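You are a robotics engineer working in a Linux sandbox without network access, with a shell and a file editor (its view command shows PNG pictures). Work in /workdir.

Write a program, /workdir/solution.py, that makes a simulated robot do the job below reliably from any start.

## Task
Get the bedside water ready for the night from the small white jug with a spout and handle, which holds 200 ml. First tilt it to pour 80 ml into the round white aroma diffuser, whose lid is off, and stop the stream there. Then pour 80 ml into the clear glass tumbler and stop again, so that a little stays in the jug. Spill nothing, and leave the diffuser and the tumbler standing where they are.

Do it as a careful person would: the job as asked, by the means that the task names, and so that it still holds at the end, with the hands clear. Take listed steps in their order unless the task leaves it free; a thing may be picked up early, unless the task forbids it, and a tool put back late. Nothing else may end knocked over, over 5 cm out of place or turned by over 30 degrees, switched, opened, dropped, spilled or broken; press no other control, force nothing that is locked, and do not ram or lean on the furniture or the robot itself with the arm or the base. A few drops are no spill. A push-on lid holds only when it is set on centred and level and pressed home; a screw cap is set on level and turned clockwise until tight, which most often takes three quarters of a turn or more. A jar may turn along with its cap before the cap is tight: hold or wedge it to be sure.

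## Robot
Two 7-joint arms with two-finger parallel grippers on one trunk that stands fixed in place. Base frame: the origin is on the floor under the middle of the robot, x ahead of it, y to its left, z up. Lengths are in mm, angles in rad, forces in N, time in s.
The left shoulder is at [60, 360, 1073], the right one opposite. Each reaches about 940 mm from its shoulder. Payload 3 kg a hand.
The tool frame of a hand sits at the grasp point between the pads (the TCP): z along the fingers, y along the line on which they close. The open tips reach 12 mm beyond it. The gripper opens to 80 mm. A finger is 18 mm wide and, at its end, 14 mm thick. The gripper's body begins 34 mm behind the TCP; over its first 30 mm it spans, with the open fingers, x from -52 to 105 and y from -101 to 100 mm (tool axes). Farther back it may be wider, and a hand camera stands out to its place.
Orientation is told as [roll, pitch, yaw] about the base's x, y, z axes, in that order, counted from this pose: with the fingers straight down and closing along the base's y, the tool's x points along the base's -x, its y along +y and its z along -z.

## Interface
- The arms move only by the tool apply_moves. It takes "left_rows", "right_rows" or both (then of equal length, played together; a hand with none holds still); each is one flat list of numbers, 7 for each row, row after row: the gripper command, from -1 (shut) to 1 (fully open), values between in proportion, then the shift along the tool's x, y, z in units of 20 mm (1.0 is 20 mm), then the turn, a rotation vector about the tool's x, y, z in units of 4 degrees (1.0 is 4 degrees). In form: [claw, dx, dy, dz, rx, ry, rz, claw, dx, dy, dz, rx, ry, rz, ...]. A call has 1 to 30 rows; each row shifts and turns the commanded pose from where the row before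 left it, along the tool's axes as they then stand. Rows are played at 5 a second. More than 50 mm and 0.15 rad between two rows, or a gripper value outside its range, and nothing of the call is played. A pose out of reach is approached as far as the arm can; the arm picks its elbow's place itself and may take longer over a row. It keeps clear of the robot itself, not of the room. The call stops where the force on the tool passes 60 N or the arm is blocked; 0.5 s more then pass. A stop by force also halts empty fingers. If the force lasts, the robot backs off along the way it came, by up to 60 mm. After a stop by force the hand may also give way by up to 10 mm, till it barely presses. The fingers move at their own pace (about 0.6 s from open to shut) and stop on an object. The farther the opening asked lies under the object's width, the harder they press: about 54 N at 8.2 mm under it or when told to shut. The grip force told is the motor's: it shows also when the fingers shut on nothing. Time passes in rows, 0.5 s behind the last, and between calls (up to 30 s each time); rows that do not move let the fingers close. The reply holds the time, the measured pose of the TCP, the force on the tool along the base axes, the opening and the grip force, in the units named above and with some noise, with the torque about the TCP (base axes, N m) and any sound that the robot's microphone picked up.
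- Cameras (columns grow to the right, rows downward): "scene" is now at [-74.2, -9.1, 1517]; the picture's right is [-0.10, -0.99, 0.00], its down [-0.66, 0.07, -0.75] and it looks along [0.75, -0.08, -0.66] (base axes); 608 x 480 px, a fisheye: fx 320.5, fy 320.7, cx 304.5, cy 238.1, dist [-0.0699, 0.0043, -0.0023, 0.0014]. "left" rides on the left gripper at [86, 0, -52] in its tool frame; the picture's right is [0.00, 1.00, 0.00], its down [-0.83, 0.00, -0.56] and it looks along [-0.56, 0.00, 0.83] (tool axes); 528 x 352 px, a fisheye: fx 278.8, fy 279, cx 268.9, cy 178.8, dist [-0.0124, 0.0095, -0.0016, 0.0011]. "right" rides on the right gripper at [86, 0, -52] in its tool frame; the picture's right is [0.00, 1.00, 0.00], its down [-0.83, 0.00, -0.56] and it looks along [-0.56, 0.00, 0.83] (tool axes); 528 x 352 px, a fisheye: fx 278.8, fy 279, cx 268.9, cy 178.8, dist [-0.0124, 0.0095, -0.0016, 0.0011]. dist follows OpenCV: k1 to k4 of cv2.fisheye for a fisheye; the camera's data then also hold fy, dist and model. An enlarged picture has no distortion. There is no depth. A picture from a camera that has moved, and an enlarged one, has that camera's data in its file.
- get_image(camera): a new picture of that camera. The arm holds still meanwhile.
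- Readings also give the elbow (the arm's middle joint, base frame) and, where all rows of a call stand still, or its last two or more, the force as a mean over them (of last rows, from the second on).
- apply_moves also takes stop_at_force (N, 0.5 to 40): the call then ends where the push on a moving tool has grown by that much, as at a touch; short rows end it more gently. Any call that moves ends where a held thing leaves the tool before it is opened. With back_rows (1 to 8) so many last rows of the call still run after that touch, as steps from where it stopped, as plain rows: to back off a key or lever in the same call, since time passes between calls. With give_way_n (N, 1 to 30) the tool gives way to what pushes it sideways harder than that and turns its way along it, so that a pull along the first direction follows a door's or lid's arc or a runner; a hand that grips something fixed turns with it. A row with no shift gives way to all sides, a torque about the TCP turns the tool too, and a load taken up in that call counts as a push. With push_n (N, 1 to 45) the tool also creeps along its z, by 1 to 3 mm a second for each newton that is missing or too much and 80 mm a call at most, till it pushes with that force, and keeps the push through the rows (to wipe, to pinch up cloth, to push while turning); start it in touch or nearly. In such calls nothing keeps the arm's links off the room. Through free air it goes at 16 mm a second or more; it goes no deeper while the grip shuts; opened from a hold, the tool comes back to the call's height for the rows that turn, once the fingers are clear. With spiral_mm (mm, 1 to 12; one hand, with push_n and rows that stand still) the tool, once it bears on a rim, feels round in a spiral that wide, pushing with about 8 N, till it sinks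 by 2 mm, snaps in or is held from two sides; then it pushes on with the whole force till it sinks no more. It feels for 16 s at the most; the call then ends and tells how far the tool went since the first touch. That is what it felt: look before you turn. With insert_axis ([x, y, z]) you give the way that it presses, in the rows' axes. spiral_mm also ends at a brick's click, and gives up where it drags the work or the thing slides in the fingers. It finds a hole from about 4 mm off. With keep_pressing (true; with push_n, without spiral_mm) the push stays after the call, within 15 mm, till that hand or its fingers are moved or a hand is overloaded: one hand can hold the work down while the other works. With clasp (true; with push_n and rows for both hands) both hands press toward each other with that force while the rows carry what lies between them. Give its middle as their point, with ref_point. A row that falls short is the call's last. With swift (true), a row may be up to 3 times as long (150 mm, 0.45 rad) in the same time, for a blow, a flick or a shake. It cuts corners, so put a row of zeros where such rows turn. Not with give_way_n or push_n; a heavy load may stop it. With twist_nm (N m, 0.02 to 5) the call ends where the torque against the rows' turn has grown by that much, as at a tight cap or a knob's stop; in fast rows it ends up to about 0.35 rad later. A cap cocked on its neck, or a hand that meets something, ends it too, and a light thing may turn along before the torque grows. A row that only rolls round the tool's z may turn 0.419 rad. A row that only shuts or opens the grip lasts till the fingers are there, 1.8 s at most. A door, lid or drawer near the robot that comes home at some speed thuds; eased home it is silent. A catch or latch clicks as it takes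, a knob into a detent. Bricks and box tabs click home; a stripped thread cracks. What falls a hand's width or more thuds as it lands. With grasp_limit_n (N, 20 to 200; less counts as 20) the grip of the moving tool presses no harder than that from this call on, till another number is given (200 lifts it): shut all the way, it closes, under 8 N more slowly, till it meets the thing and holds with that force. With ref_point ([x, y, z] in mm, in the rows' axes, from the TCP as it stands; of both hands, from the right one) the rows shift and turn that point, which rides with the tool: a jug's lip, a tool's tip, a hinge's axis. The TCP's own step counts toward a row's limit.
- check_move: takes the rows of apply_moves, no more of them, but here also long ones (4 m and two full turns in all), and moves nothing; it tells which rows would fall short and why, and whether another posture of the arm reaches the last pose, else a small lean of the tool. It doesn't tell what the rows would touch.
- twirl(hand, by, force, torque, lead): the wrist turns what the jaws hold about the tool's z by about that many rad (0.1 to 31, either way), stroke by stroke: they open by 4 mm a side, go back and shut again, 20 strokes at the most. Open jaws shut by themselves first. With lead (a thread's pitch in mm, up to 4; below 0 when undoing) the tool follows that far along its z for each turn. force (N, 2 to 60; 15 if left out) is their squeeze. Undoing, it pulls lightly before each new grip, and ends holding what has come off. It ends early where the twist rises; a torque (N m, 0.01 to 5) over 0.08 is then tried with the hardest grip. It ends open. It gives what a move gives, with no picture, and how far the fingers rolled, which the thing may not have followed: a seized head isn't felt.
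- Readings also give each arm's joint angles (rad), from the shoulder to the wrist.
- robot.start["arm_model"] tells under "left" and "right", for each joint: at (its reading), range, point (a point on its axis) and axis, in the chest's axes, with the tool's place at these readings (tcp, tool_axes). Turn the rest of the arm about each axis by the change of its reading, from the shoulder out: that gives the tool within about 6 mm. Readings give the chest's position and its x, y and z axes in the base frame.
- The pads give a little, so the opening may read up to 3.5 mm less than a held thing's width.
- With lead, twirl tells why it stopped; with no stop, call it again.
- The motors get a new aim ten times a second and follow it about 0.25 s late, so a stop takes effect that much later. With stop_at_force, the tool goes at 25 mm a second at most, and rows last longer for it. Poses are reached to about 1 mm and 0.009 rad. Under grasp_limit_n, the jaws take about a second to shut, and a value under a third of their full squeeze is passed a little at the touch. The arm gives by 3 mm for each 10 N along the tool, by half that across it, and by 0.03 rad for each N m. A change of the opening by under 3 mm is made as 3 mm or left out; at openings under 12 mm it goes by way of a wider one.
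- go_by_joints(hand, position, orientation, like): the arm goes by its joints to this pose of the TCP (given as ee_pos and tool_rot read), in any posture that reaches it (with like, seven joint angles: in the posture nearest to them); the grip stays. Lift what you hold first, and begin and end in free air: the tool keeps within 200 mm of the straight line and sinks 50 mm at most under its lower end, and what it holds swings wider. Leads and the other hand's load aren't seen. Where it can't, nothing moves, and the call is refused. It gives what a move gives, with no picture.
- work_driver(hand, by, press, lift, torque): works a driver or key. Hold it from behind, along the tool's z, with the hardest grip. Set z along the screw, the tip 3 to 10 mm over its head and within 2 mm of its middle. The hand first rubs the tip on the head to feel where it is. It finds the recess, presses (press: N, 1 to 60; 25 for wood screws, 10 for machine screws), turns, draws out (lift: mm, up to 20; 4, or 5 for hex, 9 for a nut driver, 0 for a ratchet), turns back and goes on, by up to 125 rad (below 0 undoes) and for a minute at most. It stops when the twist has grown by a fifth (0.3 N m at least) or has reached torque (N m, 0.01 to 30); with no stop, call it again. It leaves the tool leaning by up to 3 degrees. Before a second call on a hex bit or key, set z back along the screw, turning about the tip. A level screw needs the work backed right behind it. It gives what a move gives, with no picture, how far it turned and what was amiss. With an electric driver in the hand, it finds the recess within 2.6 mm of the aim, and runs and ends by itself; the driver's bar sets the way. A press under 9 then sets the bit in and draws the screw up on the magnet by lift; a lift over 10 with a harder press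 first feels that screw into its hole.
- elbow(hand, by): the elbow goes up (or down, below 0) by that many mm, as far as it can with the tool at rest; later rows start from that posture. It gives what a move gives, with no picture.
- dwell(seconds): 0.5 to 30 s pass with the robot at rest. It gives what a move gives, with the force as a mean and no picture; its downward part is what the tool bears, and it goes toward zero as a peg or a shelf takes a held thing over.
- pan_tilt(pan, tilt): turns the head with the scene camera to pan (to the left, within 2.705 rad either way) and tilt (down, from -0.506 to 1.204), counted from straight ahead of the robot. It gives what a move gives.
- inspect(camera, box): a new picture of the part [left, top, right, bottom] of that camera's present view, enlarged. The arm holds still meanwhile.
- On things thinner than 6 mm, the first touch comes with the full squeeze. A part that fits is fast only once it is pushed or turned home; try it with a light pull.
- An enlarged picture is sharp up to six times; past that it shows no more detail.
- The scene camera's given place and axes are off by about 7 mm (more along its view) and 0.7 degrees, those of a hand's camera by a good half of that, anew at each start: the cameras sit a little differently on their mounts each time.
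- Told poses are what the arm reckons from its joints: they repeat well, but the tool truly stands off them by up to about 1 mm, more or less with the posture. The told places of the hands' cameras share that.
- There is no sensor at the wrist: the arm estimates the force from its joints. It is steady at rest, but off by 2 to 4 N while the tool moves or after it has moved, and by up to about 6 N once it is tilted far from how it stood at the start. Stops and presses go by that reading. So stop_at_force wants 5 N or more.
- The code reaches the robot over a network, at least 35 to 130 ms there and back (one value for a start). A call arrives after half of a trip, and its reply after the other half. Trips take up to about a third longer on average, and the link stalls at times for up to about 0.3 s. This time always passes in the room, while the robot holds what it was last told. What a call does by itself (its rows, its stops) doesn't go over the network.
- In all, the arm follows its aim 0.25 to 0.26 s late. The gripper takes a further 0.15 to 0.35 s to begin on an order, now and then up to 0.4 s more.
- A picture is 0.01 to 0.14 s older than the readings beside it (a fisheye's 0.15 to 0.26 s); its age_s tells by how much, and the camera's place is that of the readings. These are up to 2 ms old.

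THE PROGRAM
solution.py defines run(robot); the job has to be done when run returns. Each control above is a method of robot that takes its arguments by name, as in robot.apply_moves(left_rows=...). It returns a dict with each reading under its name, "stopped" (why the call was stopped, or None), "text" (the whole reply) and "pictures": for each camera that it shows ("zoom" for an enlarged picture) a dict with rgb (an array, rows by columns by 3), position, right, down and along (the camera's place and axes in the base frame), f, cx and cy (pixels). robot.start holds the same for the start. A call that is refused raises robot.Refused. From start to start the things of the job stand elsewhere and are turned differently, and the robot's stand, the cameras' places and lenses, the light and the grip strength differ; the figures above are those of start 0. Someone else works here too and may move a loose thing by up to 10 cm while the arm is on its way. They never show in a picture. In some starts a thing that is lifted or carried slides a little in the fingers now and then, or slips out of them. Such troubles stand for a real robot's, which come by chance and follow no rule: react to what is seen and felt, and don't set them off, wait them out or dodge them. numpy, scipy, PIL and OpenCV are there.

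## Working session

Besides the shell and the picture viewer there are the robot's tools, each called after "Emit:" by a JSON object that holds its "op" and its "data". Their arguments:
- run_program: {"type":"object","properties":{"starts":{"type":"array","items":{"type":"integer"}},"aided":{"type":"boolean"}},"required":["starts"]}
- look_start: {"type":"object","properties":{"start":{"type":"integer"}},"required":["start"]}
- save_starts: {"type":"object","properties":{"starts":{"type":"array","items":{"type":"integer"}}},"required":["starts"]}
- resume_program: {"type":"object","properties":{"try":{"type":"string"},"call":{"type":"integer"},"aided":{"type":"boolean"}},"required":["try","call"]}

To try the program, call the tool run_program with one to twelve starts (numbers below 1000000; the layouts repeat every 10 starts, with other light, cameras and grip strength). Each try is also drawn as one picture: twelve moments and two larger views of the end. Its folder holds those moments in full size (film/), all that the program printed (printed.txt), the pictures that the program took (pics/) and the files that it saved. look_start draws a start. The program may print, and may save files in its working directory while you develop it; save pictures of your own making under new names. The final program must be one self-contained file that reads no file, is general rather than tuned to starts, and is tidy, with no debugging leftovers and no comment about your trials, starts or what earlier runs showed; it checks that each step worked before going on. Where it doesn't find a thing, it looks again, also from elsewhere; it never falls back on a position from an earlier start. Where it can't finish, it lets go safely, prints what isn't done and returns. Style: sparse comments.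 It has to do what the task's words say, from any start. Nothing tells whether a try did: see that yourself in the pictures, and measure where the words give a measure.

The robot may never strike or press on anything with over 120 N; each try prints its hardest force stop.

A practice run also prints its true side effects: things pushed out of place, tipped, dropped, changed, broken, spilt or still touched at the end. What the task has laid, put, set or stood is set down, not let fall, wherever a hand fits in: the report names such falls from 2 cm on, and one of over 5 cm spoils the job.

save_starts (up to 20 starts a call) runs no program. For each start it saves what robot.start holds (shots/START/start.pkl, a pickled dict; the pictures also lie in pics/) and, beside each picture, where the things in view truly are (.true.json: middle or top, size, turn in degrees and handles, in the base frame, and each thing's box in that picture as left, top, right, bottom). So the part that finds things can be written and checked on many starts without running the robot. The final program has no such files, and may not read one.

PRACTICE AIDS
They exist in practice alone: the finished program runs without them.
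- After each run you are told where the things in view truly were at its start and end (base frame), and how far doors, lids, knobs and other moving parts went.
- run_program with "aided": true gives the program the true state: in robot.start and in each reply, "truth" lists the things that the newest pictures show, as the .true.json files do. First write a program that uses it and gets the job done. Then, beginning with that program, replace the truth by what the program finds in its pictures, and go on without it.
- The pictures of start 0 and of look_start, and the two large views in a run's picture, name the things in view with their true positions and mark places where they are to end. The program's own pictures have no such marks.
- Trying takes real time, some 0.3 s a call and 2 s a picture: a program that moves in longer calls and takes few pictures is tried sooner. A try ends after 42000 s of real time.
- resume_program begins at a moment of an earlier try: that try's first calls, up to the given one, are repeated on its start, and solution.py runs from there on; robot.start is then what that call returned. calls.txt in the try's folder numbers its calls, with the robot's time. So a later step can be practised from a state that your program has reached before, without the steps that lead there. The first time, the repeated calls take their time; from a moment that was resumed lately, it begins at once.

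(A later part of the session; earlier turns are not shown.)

View /workdir/pics/m0.png

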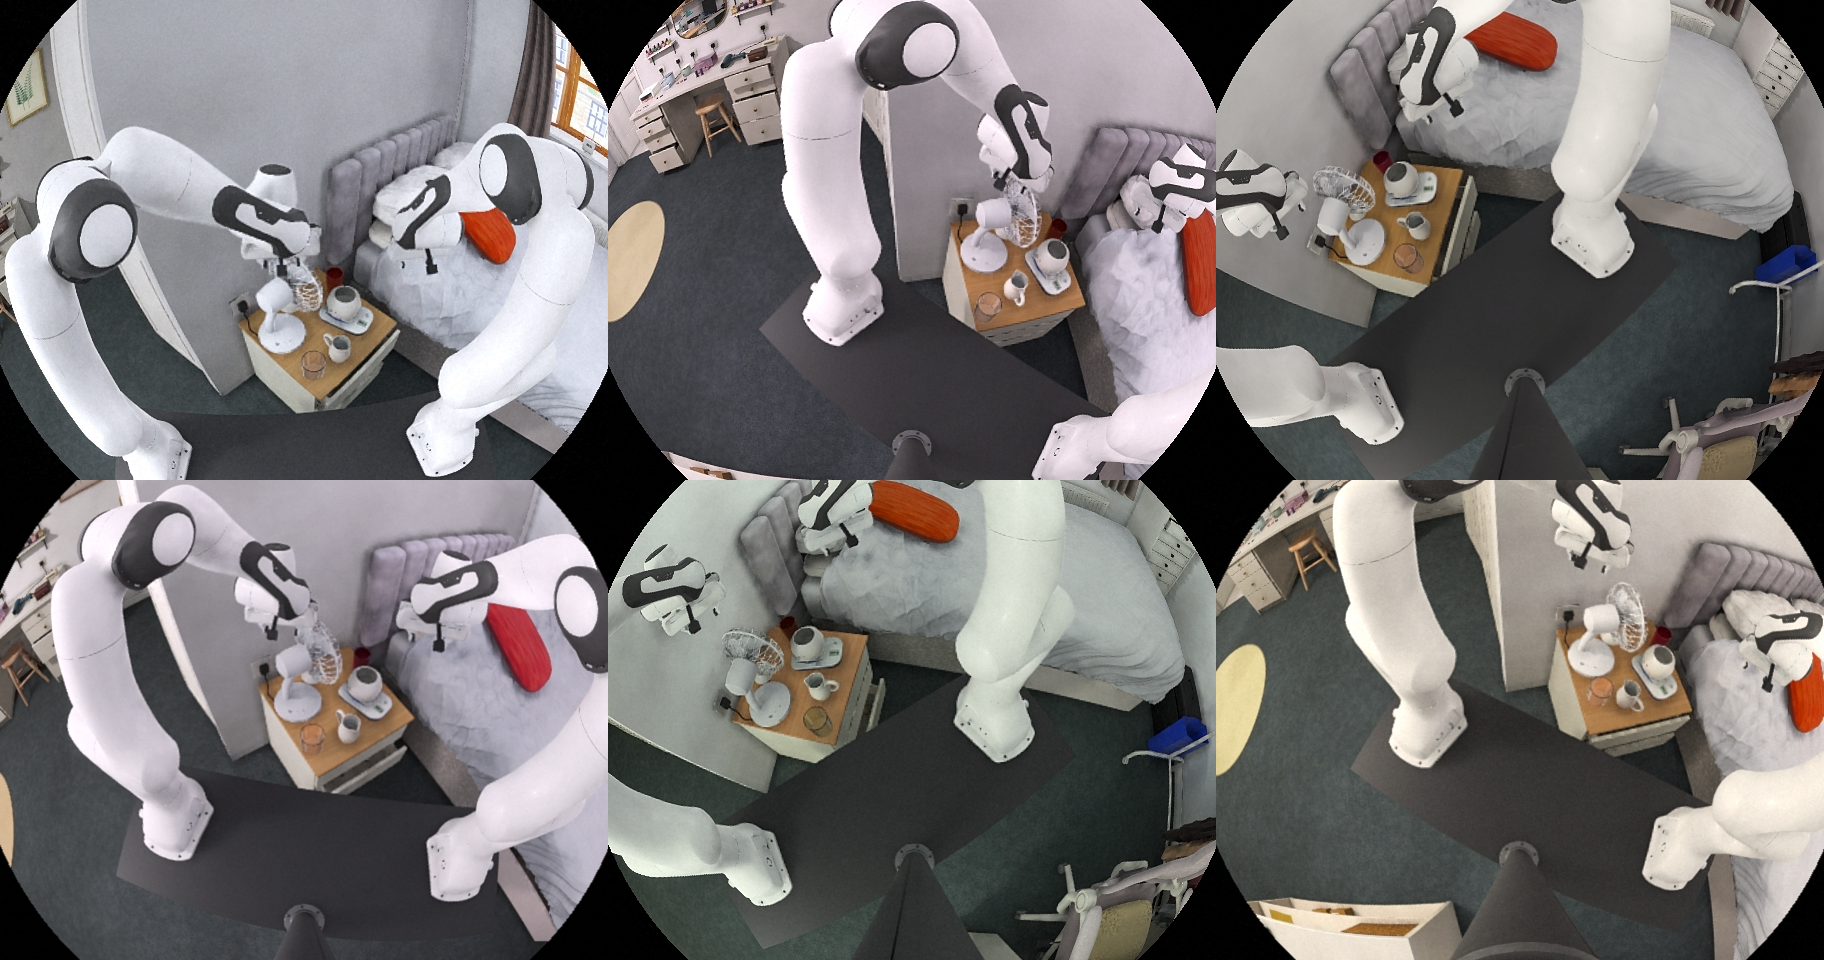

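View /workdir/pics/m1.png

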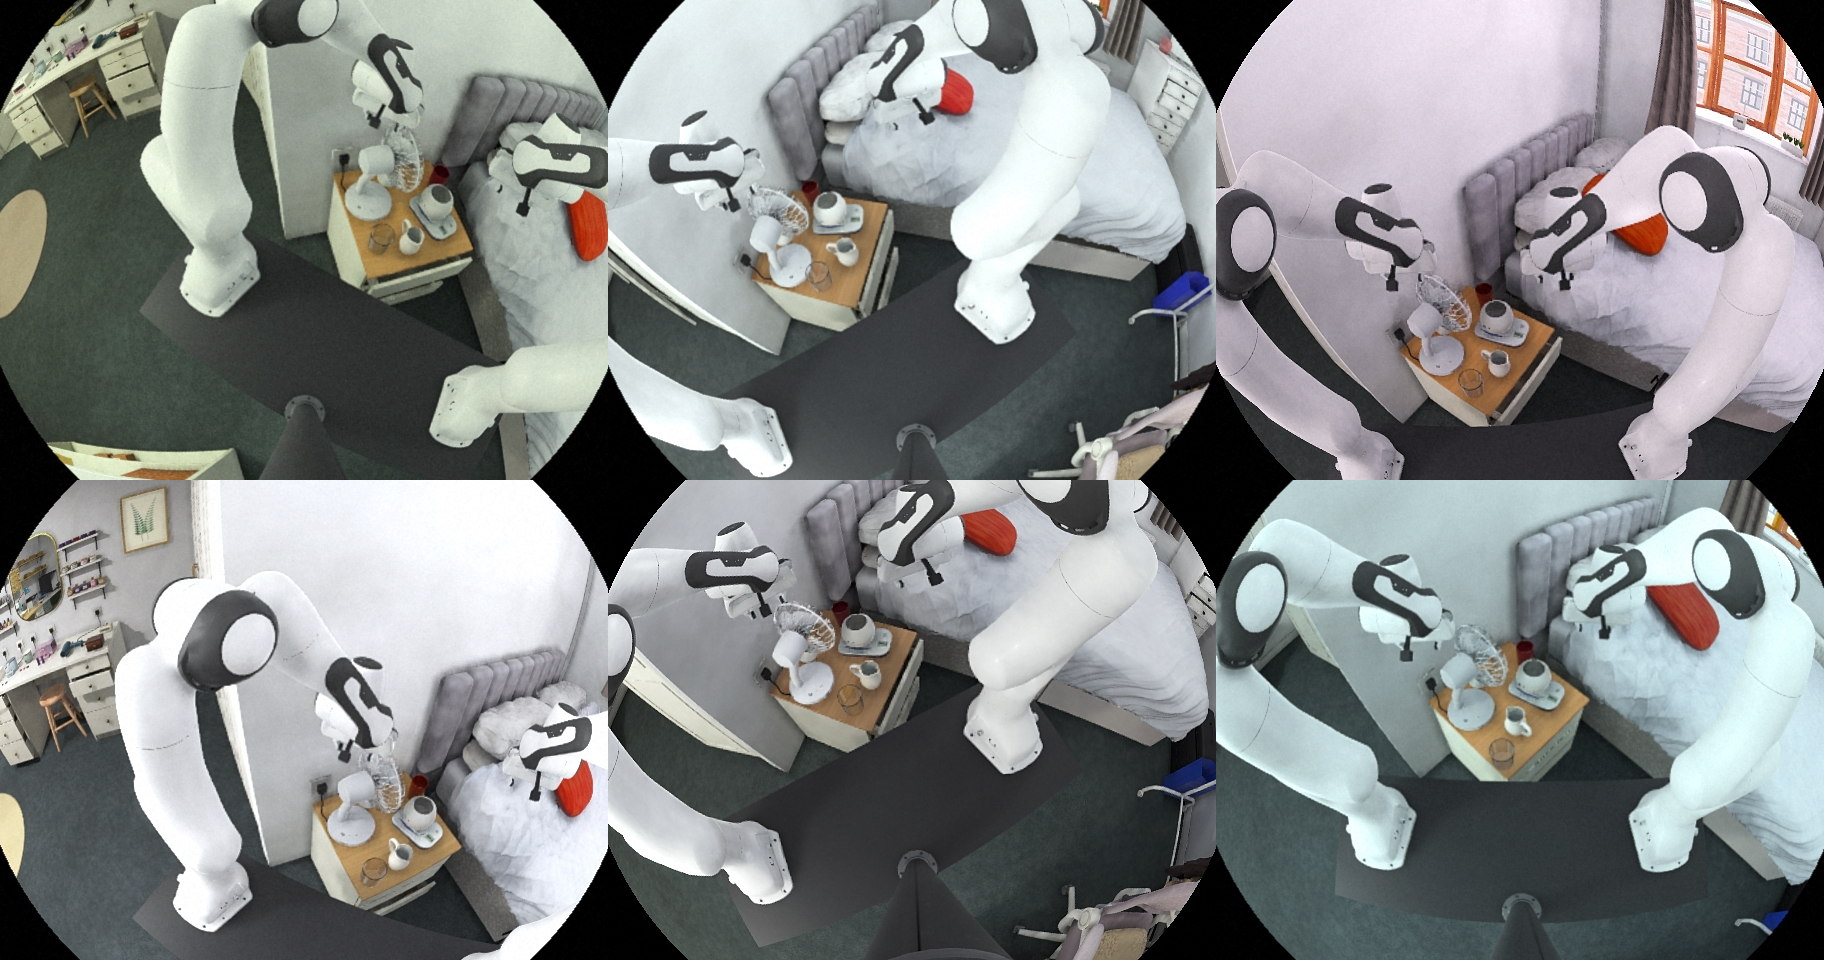

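```bash
cd /workdir; cat > solution.py <<'E'
import numpy as np, cv2, json, pickle
def run(robot):
    s=robot.start
    print([k for k in s]); print(dir(robot))
    T={t['name']:t for t in s['truth']} if isinstance(s['truth'],list) else s['truth']
    print(json.dumps(s['truth'])[:3000])
    r=robot.pan_tilt(pan=-0.15,tilt=1.0)
    print(r.keys(), r['text'])
    r=robot.get_image(camera='scene')
    T={t['name']:t for t in r['truth']}
    for n in ['milk jug','aroma diffuser','tumbler','parcel scale']:
        b=T[n]['box']; cx=(b[0]+b[2])/2; cy=(b[1]+b[3])/2
        z=robot.inspect(camera='scene',box=[int(cx-40),int(cy-32),int(cx+40),int(cy+32)])
        p=z['pictures']['zoom']
        print(n,{k:(v.shape if k=='rgb' else v) for k,v in p.items()})
    print(z['text'])
    for sec in [0.5,0.5,2,2,2,10,10,10,30,30,30]:
        r=robot.dwell(seconds=sec)
        print(sec,r['clock'],r['right_force'],r['right_ft_torque'],r['left_force'],r['left_ft_torque'])
    print(r)
E
```

```text
(no output)
```

Emit:
{"op": "run_program", "data": {"starts": [0], "aided": true}}

```text
start 0: the program crashed; ended at 1 s after 2 calls; force stops 0; side effects: none; picture: runs/003_start0/film.png
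truly, at the start (base frame, mm): milk jug middle [459.0, -158.0, 550.0], turned 40.0 degrees; aroma diffuser middle [634.0, -213.0, 576.0], turned -140.0 degrees; tumbler middle [390.0, -72.0, 546.0], turned 136.0 degrees; fan head middle [614.0, -18.0, 722.0], turned to -0.0 degrees (shut 0.0, open 25.0); fan rotor middle [626.0, -33.0, 722.0], turned to -0.0 degrees (shut 0.0, open 360.0); parcel scale tare button middle [596.0, -302.0, 524.0], slid to -0.0 (shut 0.0, open 3.0); desk fan plug middle [642.0, 169.0, 590.0], turned -50.0 degrees; fan high button middle [514.0, -2.0, 523.0], slid to -0.0 (shut 0.0, open 3.0); fan low button middle [509.0, 20.0, 523.0], slid to -0.0 (shut 0.0, open 3.0); parcel scale middle [615.0, -226.0, 516.0], turned -126.0 degrees; desk fan middle [563.0, 25.0, 589.0], turned 40.0 degrees; fan off button middle [508.0, 45.0, 523.0], slid to -0.0 (shut 0.0, open 3.0); desk fan cord middle [604.0, 147.0, 517.0]; jar candle middle [769.0, -198.0, 548.0], turned -140.0 degrees; diffuser lid middle [701.0, -9.0, 520.0], turned -140.0 degrees
truly, at the end (base frame, mm): milk jug middle [459.0, -158.0, 550.0], turned 40.0 degrees; aroma diffuser middle [634.0, -213.0, 576.0], turned -140.0 degrees; tumbler middle [390.0, -72.0, 546.0], turned 136.0 degrees; fan head middle [614.0, -18.0, 722.0], turned to -0.0 degrees (shut 0.0, open 25.0); fan rotor middle [626.0, -33.0, 722.0], turned to -0.0 degrees (shut 0.0, open 360.0); parcel scale tare button middle [596.0, -302.0, 524.0], slid to -0.0 (shut 0.0, open 3.0); desk fan plug middle [642.0, 169.0, 590.0], turned -50.0 degrees; fan high button middle [514.0, -2.0, 523.0], slid to -0.0 (shut 0.0, open 3.0); fan low button middle [509.0, 20.0, 523.0], slid to -0.0 (shut 0.0, open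 3.0); parcel scale middle [615.0, -226.0, 516.0], turned -126.0 degrees; desk fan middle [563.0, 25.0, 589.0], turned 40.0 degrees; fan off button middle [508.0, 45.0, 523.0], slid to -0.0 (shut 0.0, open 3.0); desk fan cord middle [604.0, 147.0, 517.0]; jar candle middle [769.0, -198.0, 548.0], turned -140.0 degrees; diffuser lid middle [701.0, -9.0, 520.0], turned -140.0 degrees
truly, parts that move: fan head turns from 0 (shut) to 25 (open) degrees: -0 at the start, -0 to -0 on the way, -0 at the end; fan rotor turns from 0 (shut) to 360 (open) degrees: -0 at the start, -0 to -0 on the way, -0 at the end; parcel scale tare button slides from 0 (shut) to 3 (open) mm: -0 at the start, -0 to -0 on the way, -0 at the end; fan high button slides from 0 (shut) to 3 (open) mm: -0 at the start, -0 to -0 on the way, -0 at the end; fan low button slides from 0 (shut) to 3 (open) mm: -0 at the start, -0 to -0 on the way, -0 at the end; fan off button slides from 0 (shut) to 3 (open) mm: -0 at the start, -0 to -0 on the way, -0 at the end
526.0]], "moves": "slides", "axis": [0.0, 0.0, -1.0], "now": -0.0, "shut_open": [0.0, 3.0]}, {"name": "parcel scale", "centre": [615.0, -226.0, 516.0], "size": [200.0, 130.0, 31.0], "yaw": -126.0, "tilt": 0, "foot_top_z": [500.0, 531.0]}, {"name": "desk fan", "centre": [563.0, 25.0, 589.0], "size": [180.0, 180.0, 177.0], "yaw": 40.0, "tilt": 0, "foot_top_z": [500.0, 677.0]}, {"name": "fan off button", "centre": [508.0, 45.0, 523.0], "handles": [[508.0, 45.0, 526.0]], "moves": "slides", "axis": [0.0, 0.0, -1.0], "now": -0.0, "shut_open": [0.0, 3.0]}, {"name": "desk fan cord", "centre": [604.0, 147.0, 517.0], "corners": [[634.0, 160.0, 526.0], [633.0, 163.0, 547.0], [551.0, 117.0, 512.0], [551.0, 117.0, 512.0]], "top_z": 560.0}, {"name": "jar candle",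 "centre": [769.0, -198.0, 548.0], "size": [70.0, 69.0, 95.0], "yaw": -140.0, "tilt": 0, "foot_top_z": [500.0, 595.0]}, {"name": "diffuser lid", "centre": [701.0, -9.0, 520.0], "size": [86.0, 86.0, 40.0], "yaw": -140.0, "tilt": 0, "foot_top_z": [500.0, 540.0]}]
dict_keys(['stopped', 'text', 'clock', 'left_ee_pos', 'left_tool_rot', 'left_force', 'left_ft_torque', 'left_finger_gap', 'left_grip_force', 'left_joint angles', 'left_elbow', 'right_ee_pos', 'right_tool_rot', 'right_force', 'right_ft_torque', 'right_finger_gap', 'right_grip_force', 'right_joint angles', 'right_elbow', 'chest position', 'chest axes', 'head pan, tilt', 'truth', 'pictures']) clock: 1.2
left_ee_pos: [525.7, 5.1, 916.3]
left_tool_rot: [0.0, 0.0, 0.0]
left_force: [0.0, 0.0, 0.0]
left_ft_torque: [-0.01, 0.0, -0.01]
left_finger_gap: 80.0
left_grip_force: 0.0
left_joint angles: [0.606, 0.312, 0.045, 2.08, -0.021, 0.749, 0.665]
left_elbow: [202.0, 257.0, 1347.9]
right_ee_pos: [538.9, -398.6, 858.4]
right_tool_rot: [0.0, 0.0, -0.002]
right_force: [0.0, 0.0, -0.2]
right_ft_torque: [-0.03, 0.0, 0.0]
right_finger_gap: 80.0
right_grip_force: 0.1
right_joint angles: [-0.04, 0.192, -0.038, 2.468, 0.016, 0.482, -0.089]
right_elbow: [201.0, -369.0, 1366.9]
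chest position: [0.1, 0.1, 1073.1]
chest axes: [[1.0, 0.0, 0.0], [0.0, 1.0, 0.0], [0.0, 0.0, 1.0]]
head pan, tilt: [-0.152, 0.998]
Traceback (most recent call last):
  File "solution.py", line 12, in run
    b=T[n]['box']; cx=(b[0]+b[2])/2; cy=(b[1]+b[3])/2
      ~~~~^^^^^^^
KeyError: 'box'
```

```bash
cd /workdir; mkdir -p dev; cat > dev/base.py <<'E'
import json, pickle, time
import numpy as np, cv2
from scipy.spatial.transform import Rotation as Rot

DOWN = np.diag([-1.0, 1.0, -1.0])

def unit(v):
    v = np.asarray(v, float)
    return v / np.linalg.norm(v, axis=-1, keepdims=True)

def tool_matrix(rpy):
    return Rot.from_euler('xyz', rpy).as_matrix() @ DOWN

def tool_rpy(R):
    return Rot.from_matrix(R @ DOWN).as_euler('xyz')

class Cam:
    def __init__(self, p):
        self.rgb = p.get('rgb')
        self.pos = np.array(p['position'], float)
        A = np.array([p['right'], p['down'], p['along']], float)
        u, _, vt = np.linalg.svd(A)
        self.A = u @ vt
        self.f = np.array([p['f'], p.get('fy', p['f'])], float)
        self.c = np.array([p['cx'], p['cy']], float)
        self.k = np.array(p['dist'], float) if p.get('model') == 'fisheye' else None

    def project(self, P):
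        q = (np.asarray(P, float) - self.pos) @ self.A.T
        if self.k is None:
            return q[..., :2] / q[..., 2:] * self.f + self.c
        r = np.hypot(q[..., 0], q[..., 1]) + 1e-9
        t = np.arctan2(r, q[..., 2])
        d = t * (1 + sum(k * t ** (2 * i + 2) for i, k in enumerate(self.k)))
        return q[..., :2] * (d / r)[..., None] * self.f + self.c

    def ray(self, uv):
        m = (np.asarray(uv, float) - self.c) / self.f
        if self.k is None:
            return unit(np.concatenate([m, np.ones_like(m[..., :1])], -1)) @ self.A
        d = np.linalg.norm(m, axis=-1) + 1e-9
        t = d.copy()
        for _ in range(8):
            t = d / (1 + sum(k * t ** (2 * i + 2) for i, k in enumerate(self.k)))
        return np.concatenate([m * (np.sin(t) / d)[..., None], np.cos(t)[..., None]], -1) @ self.A

    def hit(self, uv, z):
        d = self.ray(uv)
        return self.pos + d * ((z - self.pos[2]) / d[..., 2])[..., None]
E
cat > dev/e1.py <<'E'
def run(robot):
    s=robot.start
    T={t['name']:t for t in s['truth']}
    r=robot.pan_tilt(pan=-0.15,tilt=1.0)
    r=robot.get_image(camera='scene')
    C=Cam(r['pictures']['scene'])
    for n in ['milk jug','aroma diffuser','tumbler','parcel scale']:
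        cx,cy=C.project(T[n]['centre'])
        z=robot.inspect(camera='scene',box=[int(cx-40),int(cy-32),int(cx+40),int(cy+32)])
        p=z['pictures']['zoom']
        print(n,{k:(v.shape if k=='rgb' else v) for k,v in p.items()})
    print(z['text'])
    r=robot.get_image(camera='right')
    C=Cam(r['pictures']['right'])
    for n in ['milk jug','parcel scale']:
        cx,cy=C.project(T[n]['centre'])
        z=robot.inspect(camera='right',box=[int(cx-60),max(0,int(cy-45)),int(cx+60),int(cy+45)])
        p=z['pictures']['zoom']
        print(n,{k:(v.shape if k=='rgb' else v) for k,v in p.items()})
    for sec in [0.5,0.5,2,2,2,10,10,10,30,30,30]:
        r=robot.dwell(seconds=sec)
        print(sec,r['clock'],r['right_force'],r['right_ft_torque'],r['left_force'],r['left_ft_torque'])
    print(r['text'])
E
cat dev/base.py dev/e1.py > solution.py
```

```text
(no output)
```

Emit:
{"op": "run_program", "data": {"starts": [0], "aided": true}}

```text
start 0: the program ran to its end; ended at 135 s after 20 calls; force stops 0; side effects: none; picture: runs/004_start0/film.png
truly, at the start (base frame, mm): milk jug middle [459.0, -158.0, 550.0], turned 40.0 degrees; aroma diffuser middle [634.0, -213.0, 576.0], turned -140.0 degrees; tumbler middle [390.0, -72.0, 546.0], turned 136.0 degrees; fan head middle [614.0, -18.0, 722.0], turned to -0.0 degrees (shut 0.0, open 25.0); fan rotor middle [626.0, -33.0, 722.0], turned to -0.0 degrees (shut 0.0, open 360.0); parcel scale tare button middle [596.0, -302.0, 524.0], slid to -0.0 (shut 0.0, open 3.0); desk fan plug middle [642.0, 169.0, 590.0], turned -50.0 degrees; fan high button middle [514.0, -2.0, 523.0], slid to -0.0 (shut 0.0, open 3.0); fan low button middle [509.0, 20.0, 523.0], slid to -0.0 (shut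 0.0, open 3.0); parcel scale middle [615.0, -226.0, 516.0], turned -126.0 degrees; desk fan middle [563.0, 25.0, 589.0], turned 40.0 degrees; fan off button middle [508.0, 45.0, 523.0], slid to -0.0 (shut 0.0, open 3.0); desk fan cord middle [604.0, 147.0, 517.0]; jar candle middle [769.0, -198.0, 548.0], turned -140.0 degrees; diffuser lid middle [701.0, -9.0, 520.0], turned -140.0 degrees
truly, at the end (base frame, mm): milk jug middle [459.0, -158.0, 550.0], turned 40.0 degrees; aroma diffuser middle [634.0, -213.0, 576.0], turned -140.0 degrees; tumbler middle [390.0, -72.0, 546.0], turned 136.0 degrees; fan head middle [614.0, -18.0, 722.0], turned to -0.0 degrees (shut 0.0, open 25.0); fan rotor middle [626.0, -33.0, 722.0], turned to -0.0 degrees (shut 0.0, open 360.0); parcel scale tare button middle [596.0, -302.0, 524.0], slid to -0.0 (shut 0.0, open 3.0); aroma diffuser power button middle [601.0, -157.0, 576.0], slid to -0.0 (shut 0.0, open 3.0); desk fan plug middle [642.0, 169.0, 590.0], turned -50.0 degrees; fan high button middle [514.0, -2.0, 523.0], slid to -0.0 (shut 0.0, open 3.0); fan low button middle [509.0, 20.0, 523.0], slid to -0.0 (shut 0.0, open 3.0); parcel scale middle [615.0, -226.0, 516.0], turned -126.0 degrees; desk fan middle [563.0, 25.0, 589.0], turned 40.0 degrees; fan off button middle [508.0, 45.0, 523.0], slid to -0.0 (shut 0.0, open 3.0); desk fan cord middle [604.0, 147.0, 517.0]; jar candle middle [769.0, -198.0, 548.0], turned -140.0 degrees; diffuser lid middle [701.0, -9.0, 520.0], turned -140.0 degrees
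truly, parts that move: fan head turns from 0 (shut) to 25 (open) degrees: -0 at the start, -0 to -0 on the way, -0 at the end; fan rotor turns from 0 (shut) to 360 (open) degrees: -0 at the start, -0 to -0 on the way, -0 at the end; parcel scale tare button slides from 0 (shut) to 3 (open) mm: -0 at the start, -0 to -0 on the way, -0 at the end; fan high button slides from 0 (shut) to 3 (open) mm: -0 at the start, -0 to -0 on the way, -0 at the end; fan low button slides from 0 (shut) to 3 (open) mm: -0 at the start, -0 to -0 on the way, -0 at the end; fan off button slides from 0 (shut) to 3 (open) mm: -0 at the start, -0 to -0 on the way, -0 at the end; aroma diffuser power button slides from 0 (shut) to 3 (open) mm: -0 at the start, -0 to -0 on the way, -0 at the end
tion': array([ -90.6,  -11.2, 1494.1]), 'right': array([-0.1506, -0.9886,  0.    ]), 'down': array([-0.8306,  0.1265, -0.5422]), 'along': array([ 0.5361, -0.0817, -0.8402]), 'f': 2268.1, 'cx': 102.2, 'cy': 465.4, 'age_s': 0.186, 'rgb': (608, 608, 3)}
7.08 times; it has an f, cx and cy of its own
milk jug {'position': array([ 451.7, -397.3,  910.5]), 'right': array([2.9e-03, 1.0e+00, 3.0e-04]), 'down': array([ 0.8269, -0.0025,  0.5625]), 'along': array([ 0.5625, -0.0014, -0.8269]), 'f': 566.3, 'cx': -247.9, 'cy': 673.7, 'age_s': 0.199, 'rgb': (528, 528, 3)}
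parcel scale {'position': array([ 451.7, -397.3,  910.5]), 'right': array([2.9e-03, 1.0e+00, 3.0e-04]), 'down': array([ 0.8269, -0.0025,  0.5625]), 'along': array([ 0.5625, -0.0014, -0.8269]), 'f': 953.3, 'cx': -162.9, 'cy': 486.7, 'age_s': 0.183, 'rgb': (528, 528, 3)}
0.5 2.7 [0.0, 0.0, -0.2] [-0.02, -0.01, 0.02] [0.0, 0.0, -0.1] [0.0, 0.0, -0.01]
0.5 3.8 [0.0, 0.0, 0.0] [-0.03, 0.01, 0.02] [0.0, 0.0, 0.0] [0.0, 0.0, -0.01]
2 6.3 [0.0, 0.0, -0.2] [-0.02, 0.01, 0.02] [0.0, 0.1, -0.1] [-0.01, 0.0, 0.0]
2 8.8 [0.1, 0.0, 0.0] [-0.02, 0.01, 0.0] [0.0, 0.0, 0.0] [0.0, 0.0, 0.0]
2 11.4 [0.0, 0.1, 0.0] [-0.04, 0.0, 0.01] [0.0, 0.0, 0.0] [0.0, -0.01, -0.01]
10 21.9 [-0.1, 0.0, -0.1] [-0.03, -0.01, 0.01] [0.0, -0.1, 0.0] [0.0, -0.01, -0.02]
10 32.5 [0.0, 0.0, 0.0] [-0.03, 0.0, 0.0] [-0.1, 0.1, 0.0] [-0.01, 0.0, -0.01]
10 43.0 [-0.1, 0.0, 0.1] [-0.02, -0.01, 0.01] [-0.1, 0.0, 0.0] [-0.01, -0.01, -0.01]
30 73.6 [0.0, 0.0, 0.1] [-0.02, 0.01, 0.0] [0.0, 0.0, -0.1] [0.02, -0.01, -0.01]
30 104.1 [0.1, 0.0, 0.1] [-0.03, 0.02, 0.0] [-0.1, 0.2, 0.0] [0.0, -0.02, -0.02]
30 134.7 [0.1, 0.0, 0.2] [-0.02, 0.01, 0.01] [-0.2, 0.1, 0.0] [0.01, -0.04, -0.04]
clock: 134.7
left_ee_pos: [525.7, 5.1, 916.2]
left_tool_rot: [0.0, 0.0, 0.0]
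left_force: [-0.2, 0.1, 0.0]
left_mean force: [-0.18, 0.15, 0.02]
left_ft_torque: [0.01, -0.04, -0.04]
left_finger_gap: 80.0
left_grip_force: 0.0
left_joint angles: [0.606, 0.312, 0.045, 2.08, -0.021, 0.749, 0.665]
left_elbow: [202.0, 257.0, 1347.9]
right_ee_pos: [538.9, -398.6, 858.4]
right_tool_rot: [0.0, 0.0, -0.002]
right_force: [0.1, 0.0, 0.2]
right_mean force: [0.09, 0.0, 0.18]
right_ft_torque: [-0.02, 0.01, 0.01]
right_finger_gap: 80.0
right_grip_force: 0.0
right_joint angles: [-0.04, 0.192, -0.038, 2.468, 0.016, 0.482, -0.089]
right_elbow: [201.0, -369.0, 1366.9]
chest position: [0.1, 0.1, 1073.1]
chest axes: [[1.0, 0.0, 0.0], [0.0, 1.0, 0.0], [0.0, 0.0, 1.0]]
head pan, tilt: [-0.152, 0.998]
```

```bash
cd /workdir/runs/004_start0; ls . pics film; cat calls.txt; head -8 printed.txt; python3 -c "
import cv2,glob,numpy as np
f=sorted(glob.glob('pics/*zoom*.png'));print(f)
ims=[cv2.resize(cv2.imread(x),(608,608)) for x in f]
cv2.imwrite('/workdir/pics/z.png',np.vstack([np.hstack(ims[:3]),np.hstack(ims[3:])]))"
```

```text
.:
calls.txt
film
film.png
pics
printed.txt
solution.py

film:
00_0s.png
01_1s.png
02_6s.png
03_11s.png
04_22s.png
05_32s.png
06_32s.png
07_43s.png
08_74s.png
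09_104s.png
10_135s.png
11_135s.png

pics:
000_left.json
000_left.png
000_right.json
000_right.png
000_scene.json
000_scene.png
002_scene.json
002_scene.png
003_zoom.json
003_zoom.png
004_zoom.json
004_zoom.png
005_zoom.json
005_zoom.png
006_zoom.json
006_zoom.png
007_right.json
007_right.png
008_zoom.json
008_zoom.png
009_zoom.json
009_zoom.png
1 1.2 s pan_tilt
2 1.3 s get_image
3 1.3 s inspect
4 1.4 s inspect
5 1.4 s inspect
6 1.5 s inspect
7 1.5 s get_image
8 1.6 s inspect
9 1.6 s inspect
10 2.7 s dwell
11 3.8 s dwell
12 6.3 s dwell
13 8.8 s dwell
14 11.4 s dwell
15 21.9 s dwell
16 32.5 s dwell
17 43.0 s dwell
18 73.6 s dwell
19 104.1 s dwell
20 134.7 s dwell
milk jug {'position': array([ -90.6,  -11.2, 1494.1]), 'right': array([-0.1506, -0.9886,  0.    ]), 'down': array([-0.8306,  0.1265, -0.5423]), 'along': array([ 0.5361, -0.0817, -0.8402]), 'f': 2268.1, 'cx': 176.6, 'cy': 232.4, 'age_s': 0.193, 'rgb': (608, 608, 3)}
aroma diffuser {'position': array([ -90.6,  -11.2, 1494.1]), 'right': array([-0.1506, -0.9886,  0.    ]), 'down': array([-0.8306,  0.1265, -0.5422]), 'along': array([ 0.5361, -0.0817, -0.8402]), 'f': 2268.1, 'cx': 130.5, 'cy': 560.7, 'age_s': 0.176, 'rgb': (608, 608, 3)}
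tumbler {'position': array([ -90.6,  -11.2, 1494.1]), 'right': array([-0.1506, -0.9886,  0.    ]), 'down': array([-0.8306,  0.1265, -0.5422]), 'along': array([ 0.5361, -0.0817, -0.8402]), 'f': 2268.1, 'cx': 336.8, 'cy': 72.8, 'age_s': 0.193, 'rgb': (608, 608, 3)}
parcel scale {'position': array([ -90.6,  -11.2, 1494.1]), 'right': array([-0.1506, -0.9886,  0.    ]), 'down': array([-0.8306,  0.1265, -0.5422]), 'along': array([ 0.5361, -0.0817, -0.8402]), 'f': 2268.1, 'cx': 102.2, 'cy': 465.4, 'age_s': 0.186, 'rgb': (608, 608, 3)}
7.08 times; it has an f, cx and cy of its own
milk jug {'position': array([ 451.7, -397.3,  910.5]), 'right': array([2.9e-03, 1.0e+00, 3.0e-04]), 'down': array([ 0.8269, -0.0025,  0.5625]), 'along': array([ 0.5625, -0.0014, -0.8269]), 'f': 566.3, 'cx': -247.9, 'cy': 673.7, 'age_s': 0.199, 'rgb': (528, 528, 3)}
parcel scale {'position': array([ 451.7, -397.3,  910.5]), 'right': array([2.9e-03, 1.0e+00, 3.0e-04]), 'down': array([ 0.8269, -0.0025,  0.5625]), 'along': array([ 0.5625, -0.0014, -0.8269]), 'f': 953.3, 'cx': -162.9, 'cy': 486.7, 'age_s': 0.183, 'rgb': (528, 528, 3)}
0.5 2.7 [0.0, 0.0, -0.2] [-0.02, -0.01, 0.02] [0.0, 0.0, -0.1] [0.0, 0.0, -0.01]
['pics/003_zoom.png', 'pics/004_zoom.png', 'pics/005_zoom.png', 'pics/006_zoom.png', 'pics/008_zoom.png', 'pics/009_zoom.png']
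```

View /workdir/pics/z.png

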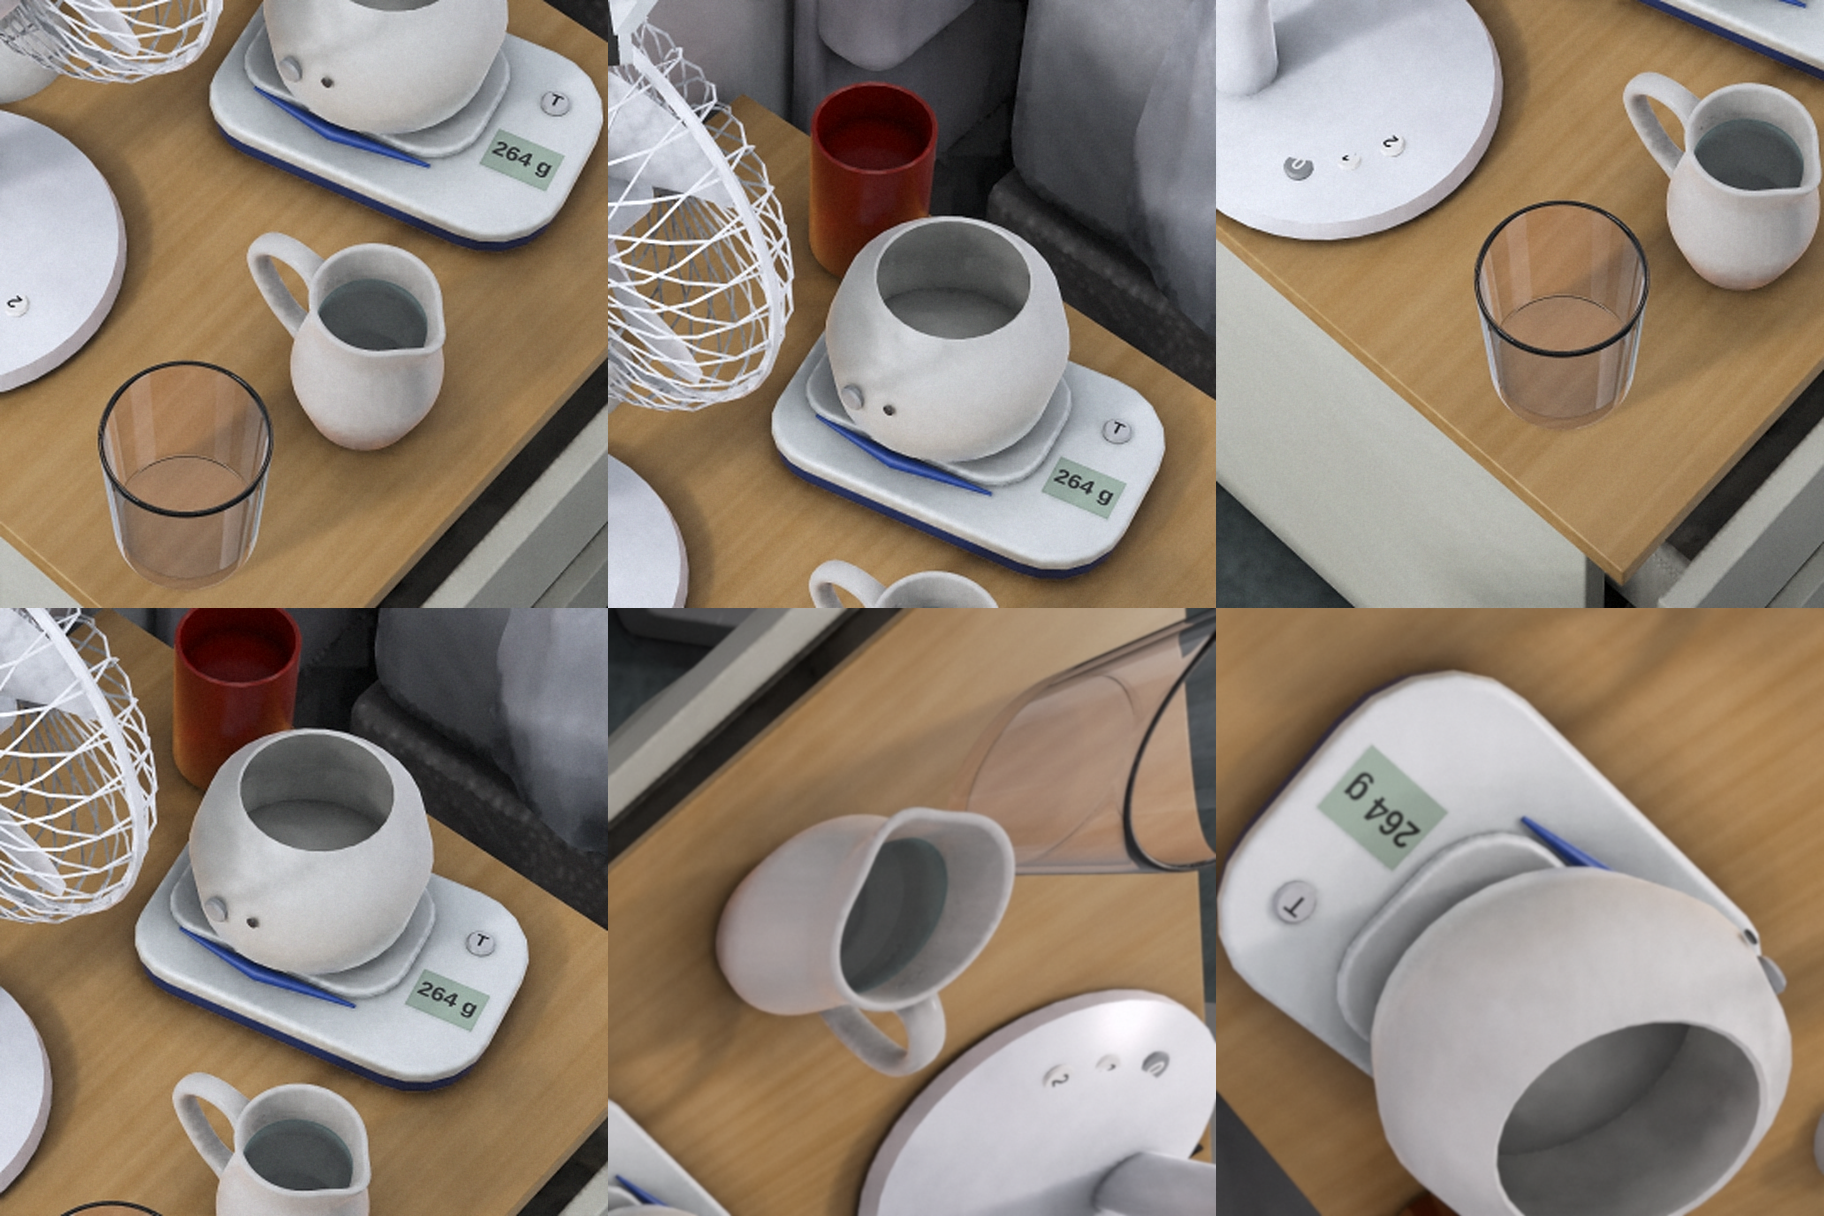

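View /workdir/runs/004_start0/film.png

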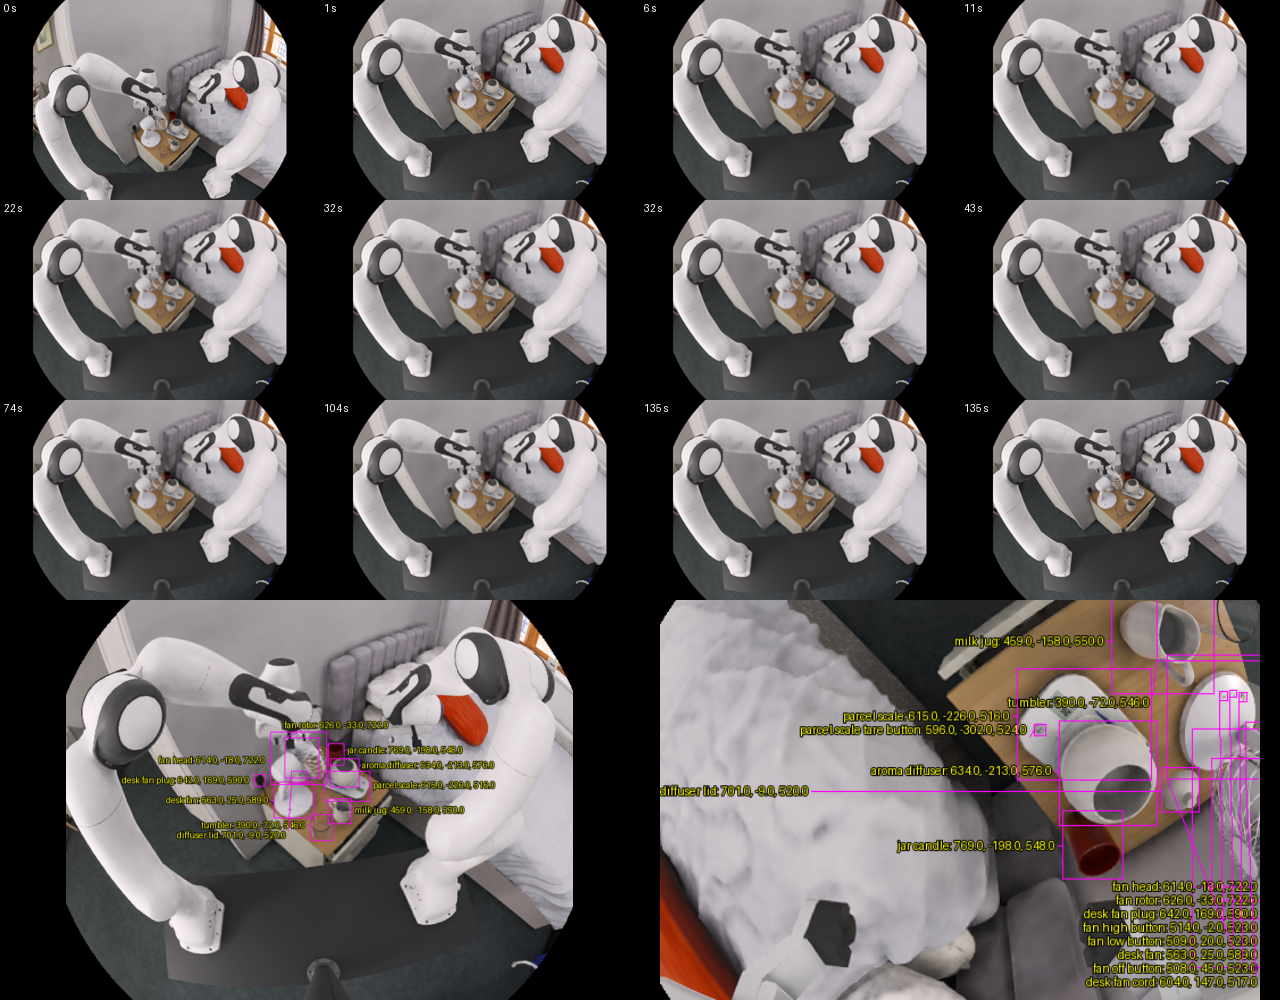

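```bash
cd /workdir; cat > tab2.py <<'E'
import json,glob,pickle,numpy as np,sys
for s in range(10):
    T={}
    for f in glob.glob(f'shots/{s}/pics/*.true.json')+glob.glob(f'shots/{s+10}/pics/*.true.json'):
        for t in json.load(open(f))['things']: T[t['name']]=t
    a=np.radians(T['desk fan']['yaw']); R=np.array([[np.cos(a),np.sin(a)],[-np.sin(a),np.cos(a)]])
    o=np.array(T['desk fan']['centre'][:2])
    j=T['milk jug']; ja=np.radians(j['yaw']); ax=np.array(j['centre'][:2])-20*np.array([np.cos(ja),np.sin(ja)])
    f=lambda p:np.round(R@(np.array(p[:2])-o))
    print(s,'yaw',T['desk fan']['yaw'],'robot',f([0,0]),'jugaxis',f(ax),'jyaw',j['yaw']-T['desk fan']['yaw'],'h',f(j['handles'][0]),'tumb',f(T['tumbler']['centre']),'diff',f(T['aroma diffuser']['centre']),'scale',f(T['parcel scale']['centre']),'rotor',f(T['fan rotor']['centre']),'plug',f(T['desk fan plug']['centre']))
E
python3 tab2.py
cat >> dev/base.py <<'E'

def rot(axis, angle):
    return Rot.from_rotvec(unit(axis) * angle).as_matrix()

def pose_of(r, hand):
    return np.array(r[hand + '_ee_pos'], float), tool_matrix(r[hand + '_tool_rot'])

CAM_AT = np.array([86.0, 0.0, -52.0])
CAM_ALONG = unit([-0.5621, 0.0, 0.8271])

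def rows_to(p0, R0, p1, R1, claw, step=30.0, turn=0.12):
    rv = Rot.from_matrix(R0.T @ R1).as_rotvec()
    n = int(max(1, np.ceil(np.linalg.norm(p1 - p0) / step), np.ceil(np.linalg.norm(rv) / turn)))
    out = []
    for i in range(n):
        R = R0 @ Rot.from_rotvec(rv * i / n).as_matrix()
        out.append([claw, *(R.T @ (p1 - p0) / n / 20), *(rv / n / np.radians(4))])
    return out

class H:
    def __init__(self, robot, hand):
        self.robot, self.hand, self.claw = robot, hand, 1.0
        self.r = robot.start
        self.p, self.R = pose_of(self.r, hand)
    def play(self, rows, **kw):
        for i in range(0, len(rows), 30):
            self.r = self.robot.apply_moves(**{self.hand + '_rows': [float(x) for r in rows[i:i+30] for x in r]}, **kw)
            if self.r['stopped']:
                print('STOP', self.r['stopped']); break
        self.p, self.R = pose_of(self.r, self.hand)
        return self.r
    def go(self, p, R=None, step=30., turn=0.12, **kw):
        R = self.R if R is None else R
        p = np.array(p, float)
        r = self.play(rows_to(self.p, self.R, p, R, self.claw, step, turn), **kw)
        print(self.hand, 't', r['clock'], 'err', np.round(self.p - p, 1), np.round(Rot.from_matrix(self.R @ R.T).as_rotvec(), 3), 'q', r[self.hand + '_joint angles'], 'F', r[self.hand+'_force'], 'gap', r[self.hand+'_finger_gap'])
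        return r

def zoom_at(robot, cam, C, P, half):
    u, v = C.project(P)
    w, h = (608, 480) if cam == 'scene' else (528, 352)
    u = np.clip(u, half, w - half); v = np.clip(v, half, h - half)
    return robot.inspect(camera=cam, box=[int(u - half), int(v - half), int(u + half), int(v + half)])

def look_pose(target, az, el, dist):
    """tool pose whose camera, seen from the target, lies at azimuth az, elevation el; camera on the upper side."""
    d = -np.array([np.cos(az) * np.cos(el), np.sin(az) * np.cos(el), np.sin(el)])
    y = unit(np.cross(d, [0, 0, 1.0]))
    Cw = np.stack([y, np.cross(d, y), d], 1)
    Ct = np.stack([[0, 1.0, 0], np.cross(CAM_ALONG, [0, 1.0, 0]), CAM_ALONG], 1)
    R = Cw @ Ct.T
    return np.asarray(target) - d * dist - R @ CAM_AT, R
E
cat > dev/e2.py <<'E'
def run(robot):
    s=robot.start
    T={t['name']:t for t in s['truth']}
    j=T['milk jug']; ja=np.radians(j['yaw']); ax=np.array(j['centre'])-20*np.array([np.cos(ja),np.sin(ja),0])
    r=robot.pan_tilt(pan=-0.15,tilt=0.9)
    Rh=H(robot,'right'); Lh=H(robot,'left')
    Lh.go([450,250,950]); print(Lh.r['text'], Lh.r['pictures'].keys())
    r=robot.get_image(camera='scene'); C=Cam(r['pictures']['scene'])
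    zoom_at(robot,'scene',C,Rh.p+[0,0,60],70)
    # camera on the low side: default tool orientation, pitched
    for (az,el,d) in [(200,75,260),(220,50,260),(220,25,260),(260,25,260),(290,30,280)]:
        az=np.radians(az); el=np.radians(el)
        dv=-np.array([np.cos(az)*np.cos(el),np.sin(az)*np.cos(el),np.sin(el)])
        R=rot([0,0,1],az-np.pi)@rot([0,1,0],-(np.radians(55.8)-el))@DOWN
        p=ax-dv*d-R@CAM_AT
        print(p)
        Rh.go(p,R)
        r=robot.get_image(camera='right'); C=Cam(r['pictures']['right'])
        zoom_at(robot,'right',C,ax,90)
        r=robot.get_image(camera='scene'); C=Cam(r['pictures']['scene'])
        zoom_at(robot,'scene',C,Rh.p-Rh.R[:,2]*80,60)
E
cat dev/base.py dev/e2.py > solution.py
```

```text
0 yaw 40.0 robot [-447.  343.] jugaxis [-217.  -73.] jyaw 0.0 h [-144.  -74.] tumb [-195.   37.] diff [ -99. -228.] scale [-122. -226.] rotor [ 12. -84.] plug [153.  60.]
1 yaw 46.0 robot [-498.  241.] jugaxis [-171.  -59.] jyaw -182.0 h [-244.  -57.] tumb [-230.   58.] diff [ -95. -230.] scale [-118. -228.] rotor [ 13. -84.] plug [153.  62.]
2 yaw 41.0 robot [-517.  222.] jugaxis [-217.  -75.] jyaw 0.0 h [-144.  -75.] tumb [-218.   39.] diff [ -97. -230.] scale [-119. -227.] rotor [ 12. -85.] plug [154.  60.]
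3 yaw 41.0 robot [-533.  265.] jugaxis [-217.  -75.] jyaw 0.0 h [-144.  -75.] tumb [-184.   54.] diff [ -96. -229.] scale [-120. -227.] rotor [ 12. -85.] plug [153.  60.]
4 yaw 46.0 robot [-495.  272.] jugaxis [-189.  -76.] jyaw -171.0 h [-261.  -87.] tumb [-229.   47.] diff [ -97. -230.] scale [-120. -227.] rotor [ 13. -85.] plug [154.  60.]
5 yaw 40.0 robot [-489.  304.] jugaxis [-193.  -64.] jyaw -161.0 h [-262.  -88.] tumb [-165.   35.] diff [ -98. -229.] scale [-121. -227.] rotor [ 12. -86.] plug [154.  59.]
6 yaw 44.0 robot [-525.  278.] jugaxis [-217.  -76.] jyaw 0.0 h [-144.  -75.] tumb [-184.   29.] diff [ -95. -229.] scale [-119. -227.] rotor [ 13. -85.] plug [152.  61.]
7 yaw 45.0 robot [-453.  352.] jugaxis [-217.  -75.] jyaw 0.0 h [-144.  -76.] tumb [-148.   37.] diff [ -97. -230.] scale [-120. -228.] rotor [ 12. -86.] plug [153.  59.]
8 yaw 52.0 robot [-509.  279.] jugaxis [-217.  -74.] jyaw 0.0 h [-144.  -74.] tumb [-186.   44.] diff [ -98. -229.] scale [-120. -226.] rotor [ 12. -85.] plug [153.  60.]
9 yaw 50.0 robot [-469.  297.] jugaxis [-217.  -74.] jyaw 0.0 h [-144.  -74.] tumb [-223.   39.] diff [ -98. -228.] scale [-121. -226.] rotor [ 12. -84.] plug [154.  60.]
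```

```bash
cd /workdir; sed -i 's/(200,75,260)/(220,70,300)/' dev/e2.py; cat dev/base.py dev/e2.py > solution.py
cat > dev/mont.py <<'E'
import cv2,glob,numpy as np,sys
def mont(files,out,cols=3,size=608,label=True):
    ims=[]
    for x in files:
        im=cv2.imread(x) if isinstance(x,str) else x
        s=size/max(im.shape[:2]); im=cv2.resize(im,None,fx=s,fy=s,interpolation=cv2.INTER_AREA if s<1 else cv2.INTER_CUBIC)
        if label and isinstance(x,str): cv2.putText(im,x.split('/')[-1][:-4],(3,14),0,0.5,(0,255,255),1)
        ims.append(im)
    h=max(i.shape[0] for i in ims); w=max(i.shape[1] for i in ims)
    rows=(len(ims)+cols-1)//cols
    M=np.zeros((rows*h,cols*w,3),np.uint8)
    for k,i in enumerate(ims): M[k//cols*h:k//cols*h+i.shape[0],k%cols*w:k%cols*w+i.shape[1]]=i
    cv2.imwrite(out,M)
if __name__=='__main__':
    mont(sys.argv[4:],sys.argv[1],int(sys.argv[2]),int(sys.argv[3]))
E
```

```text
(no output)
```

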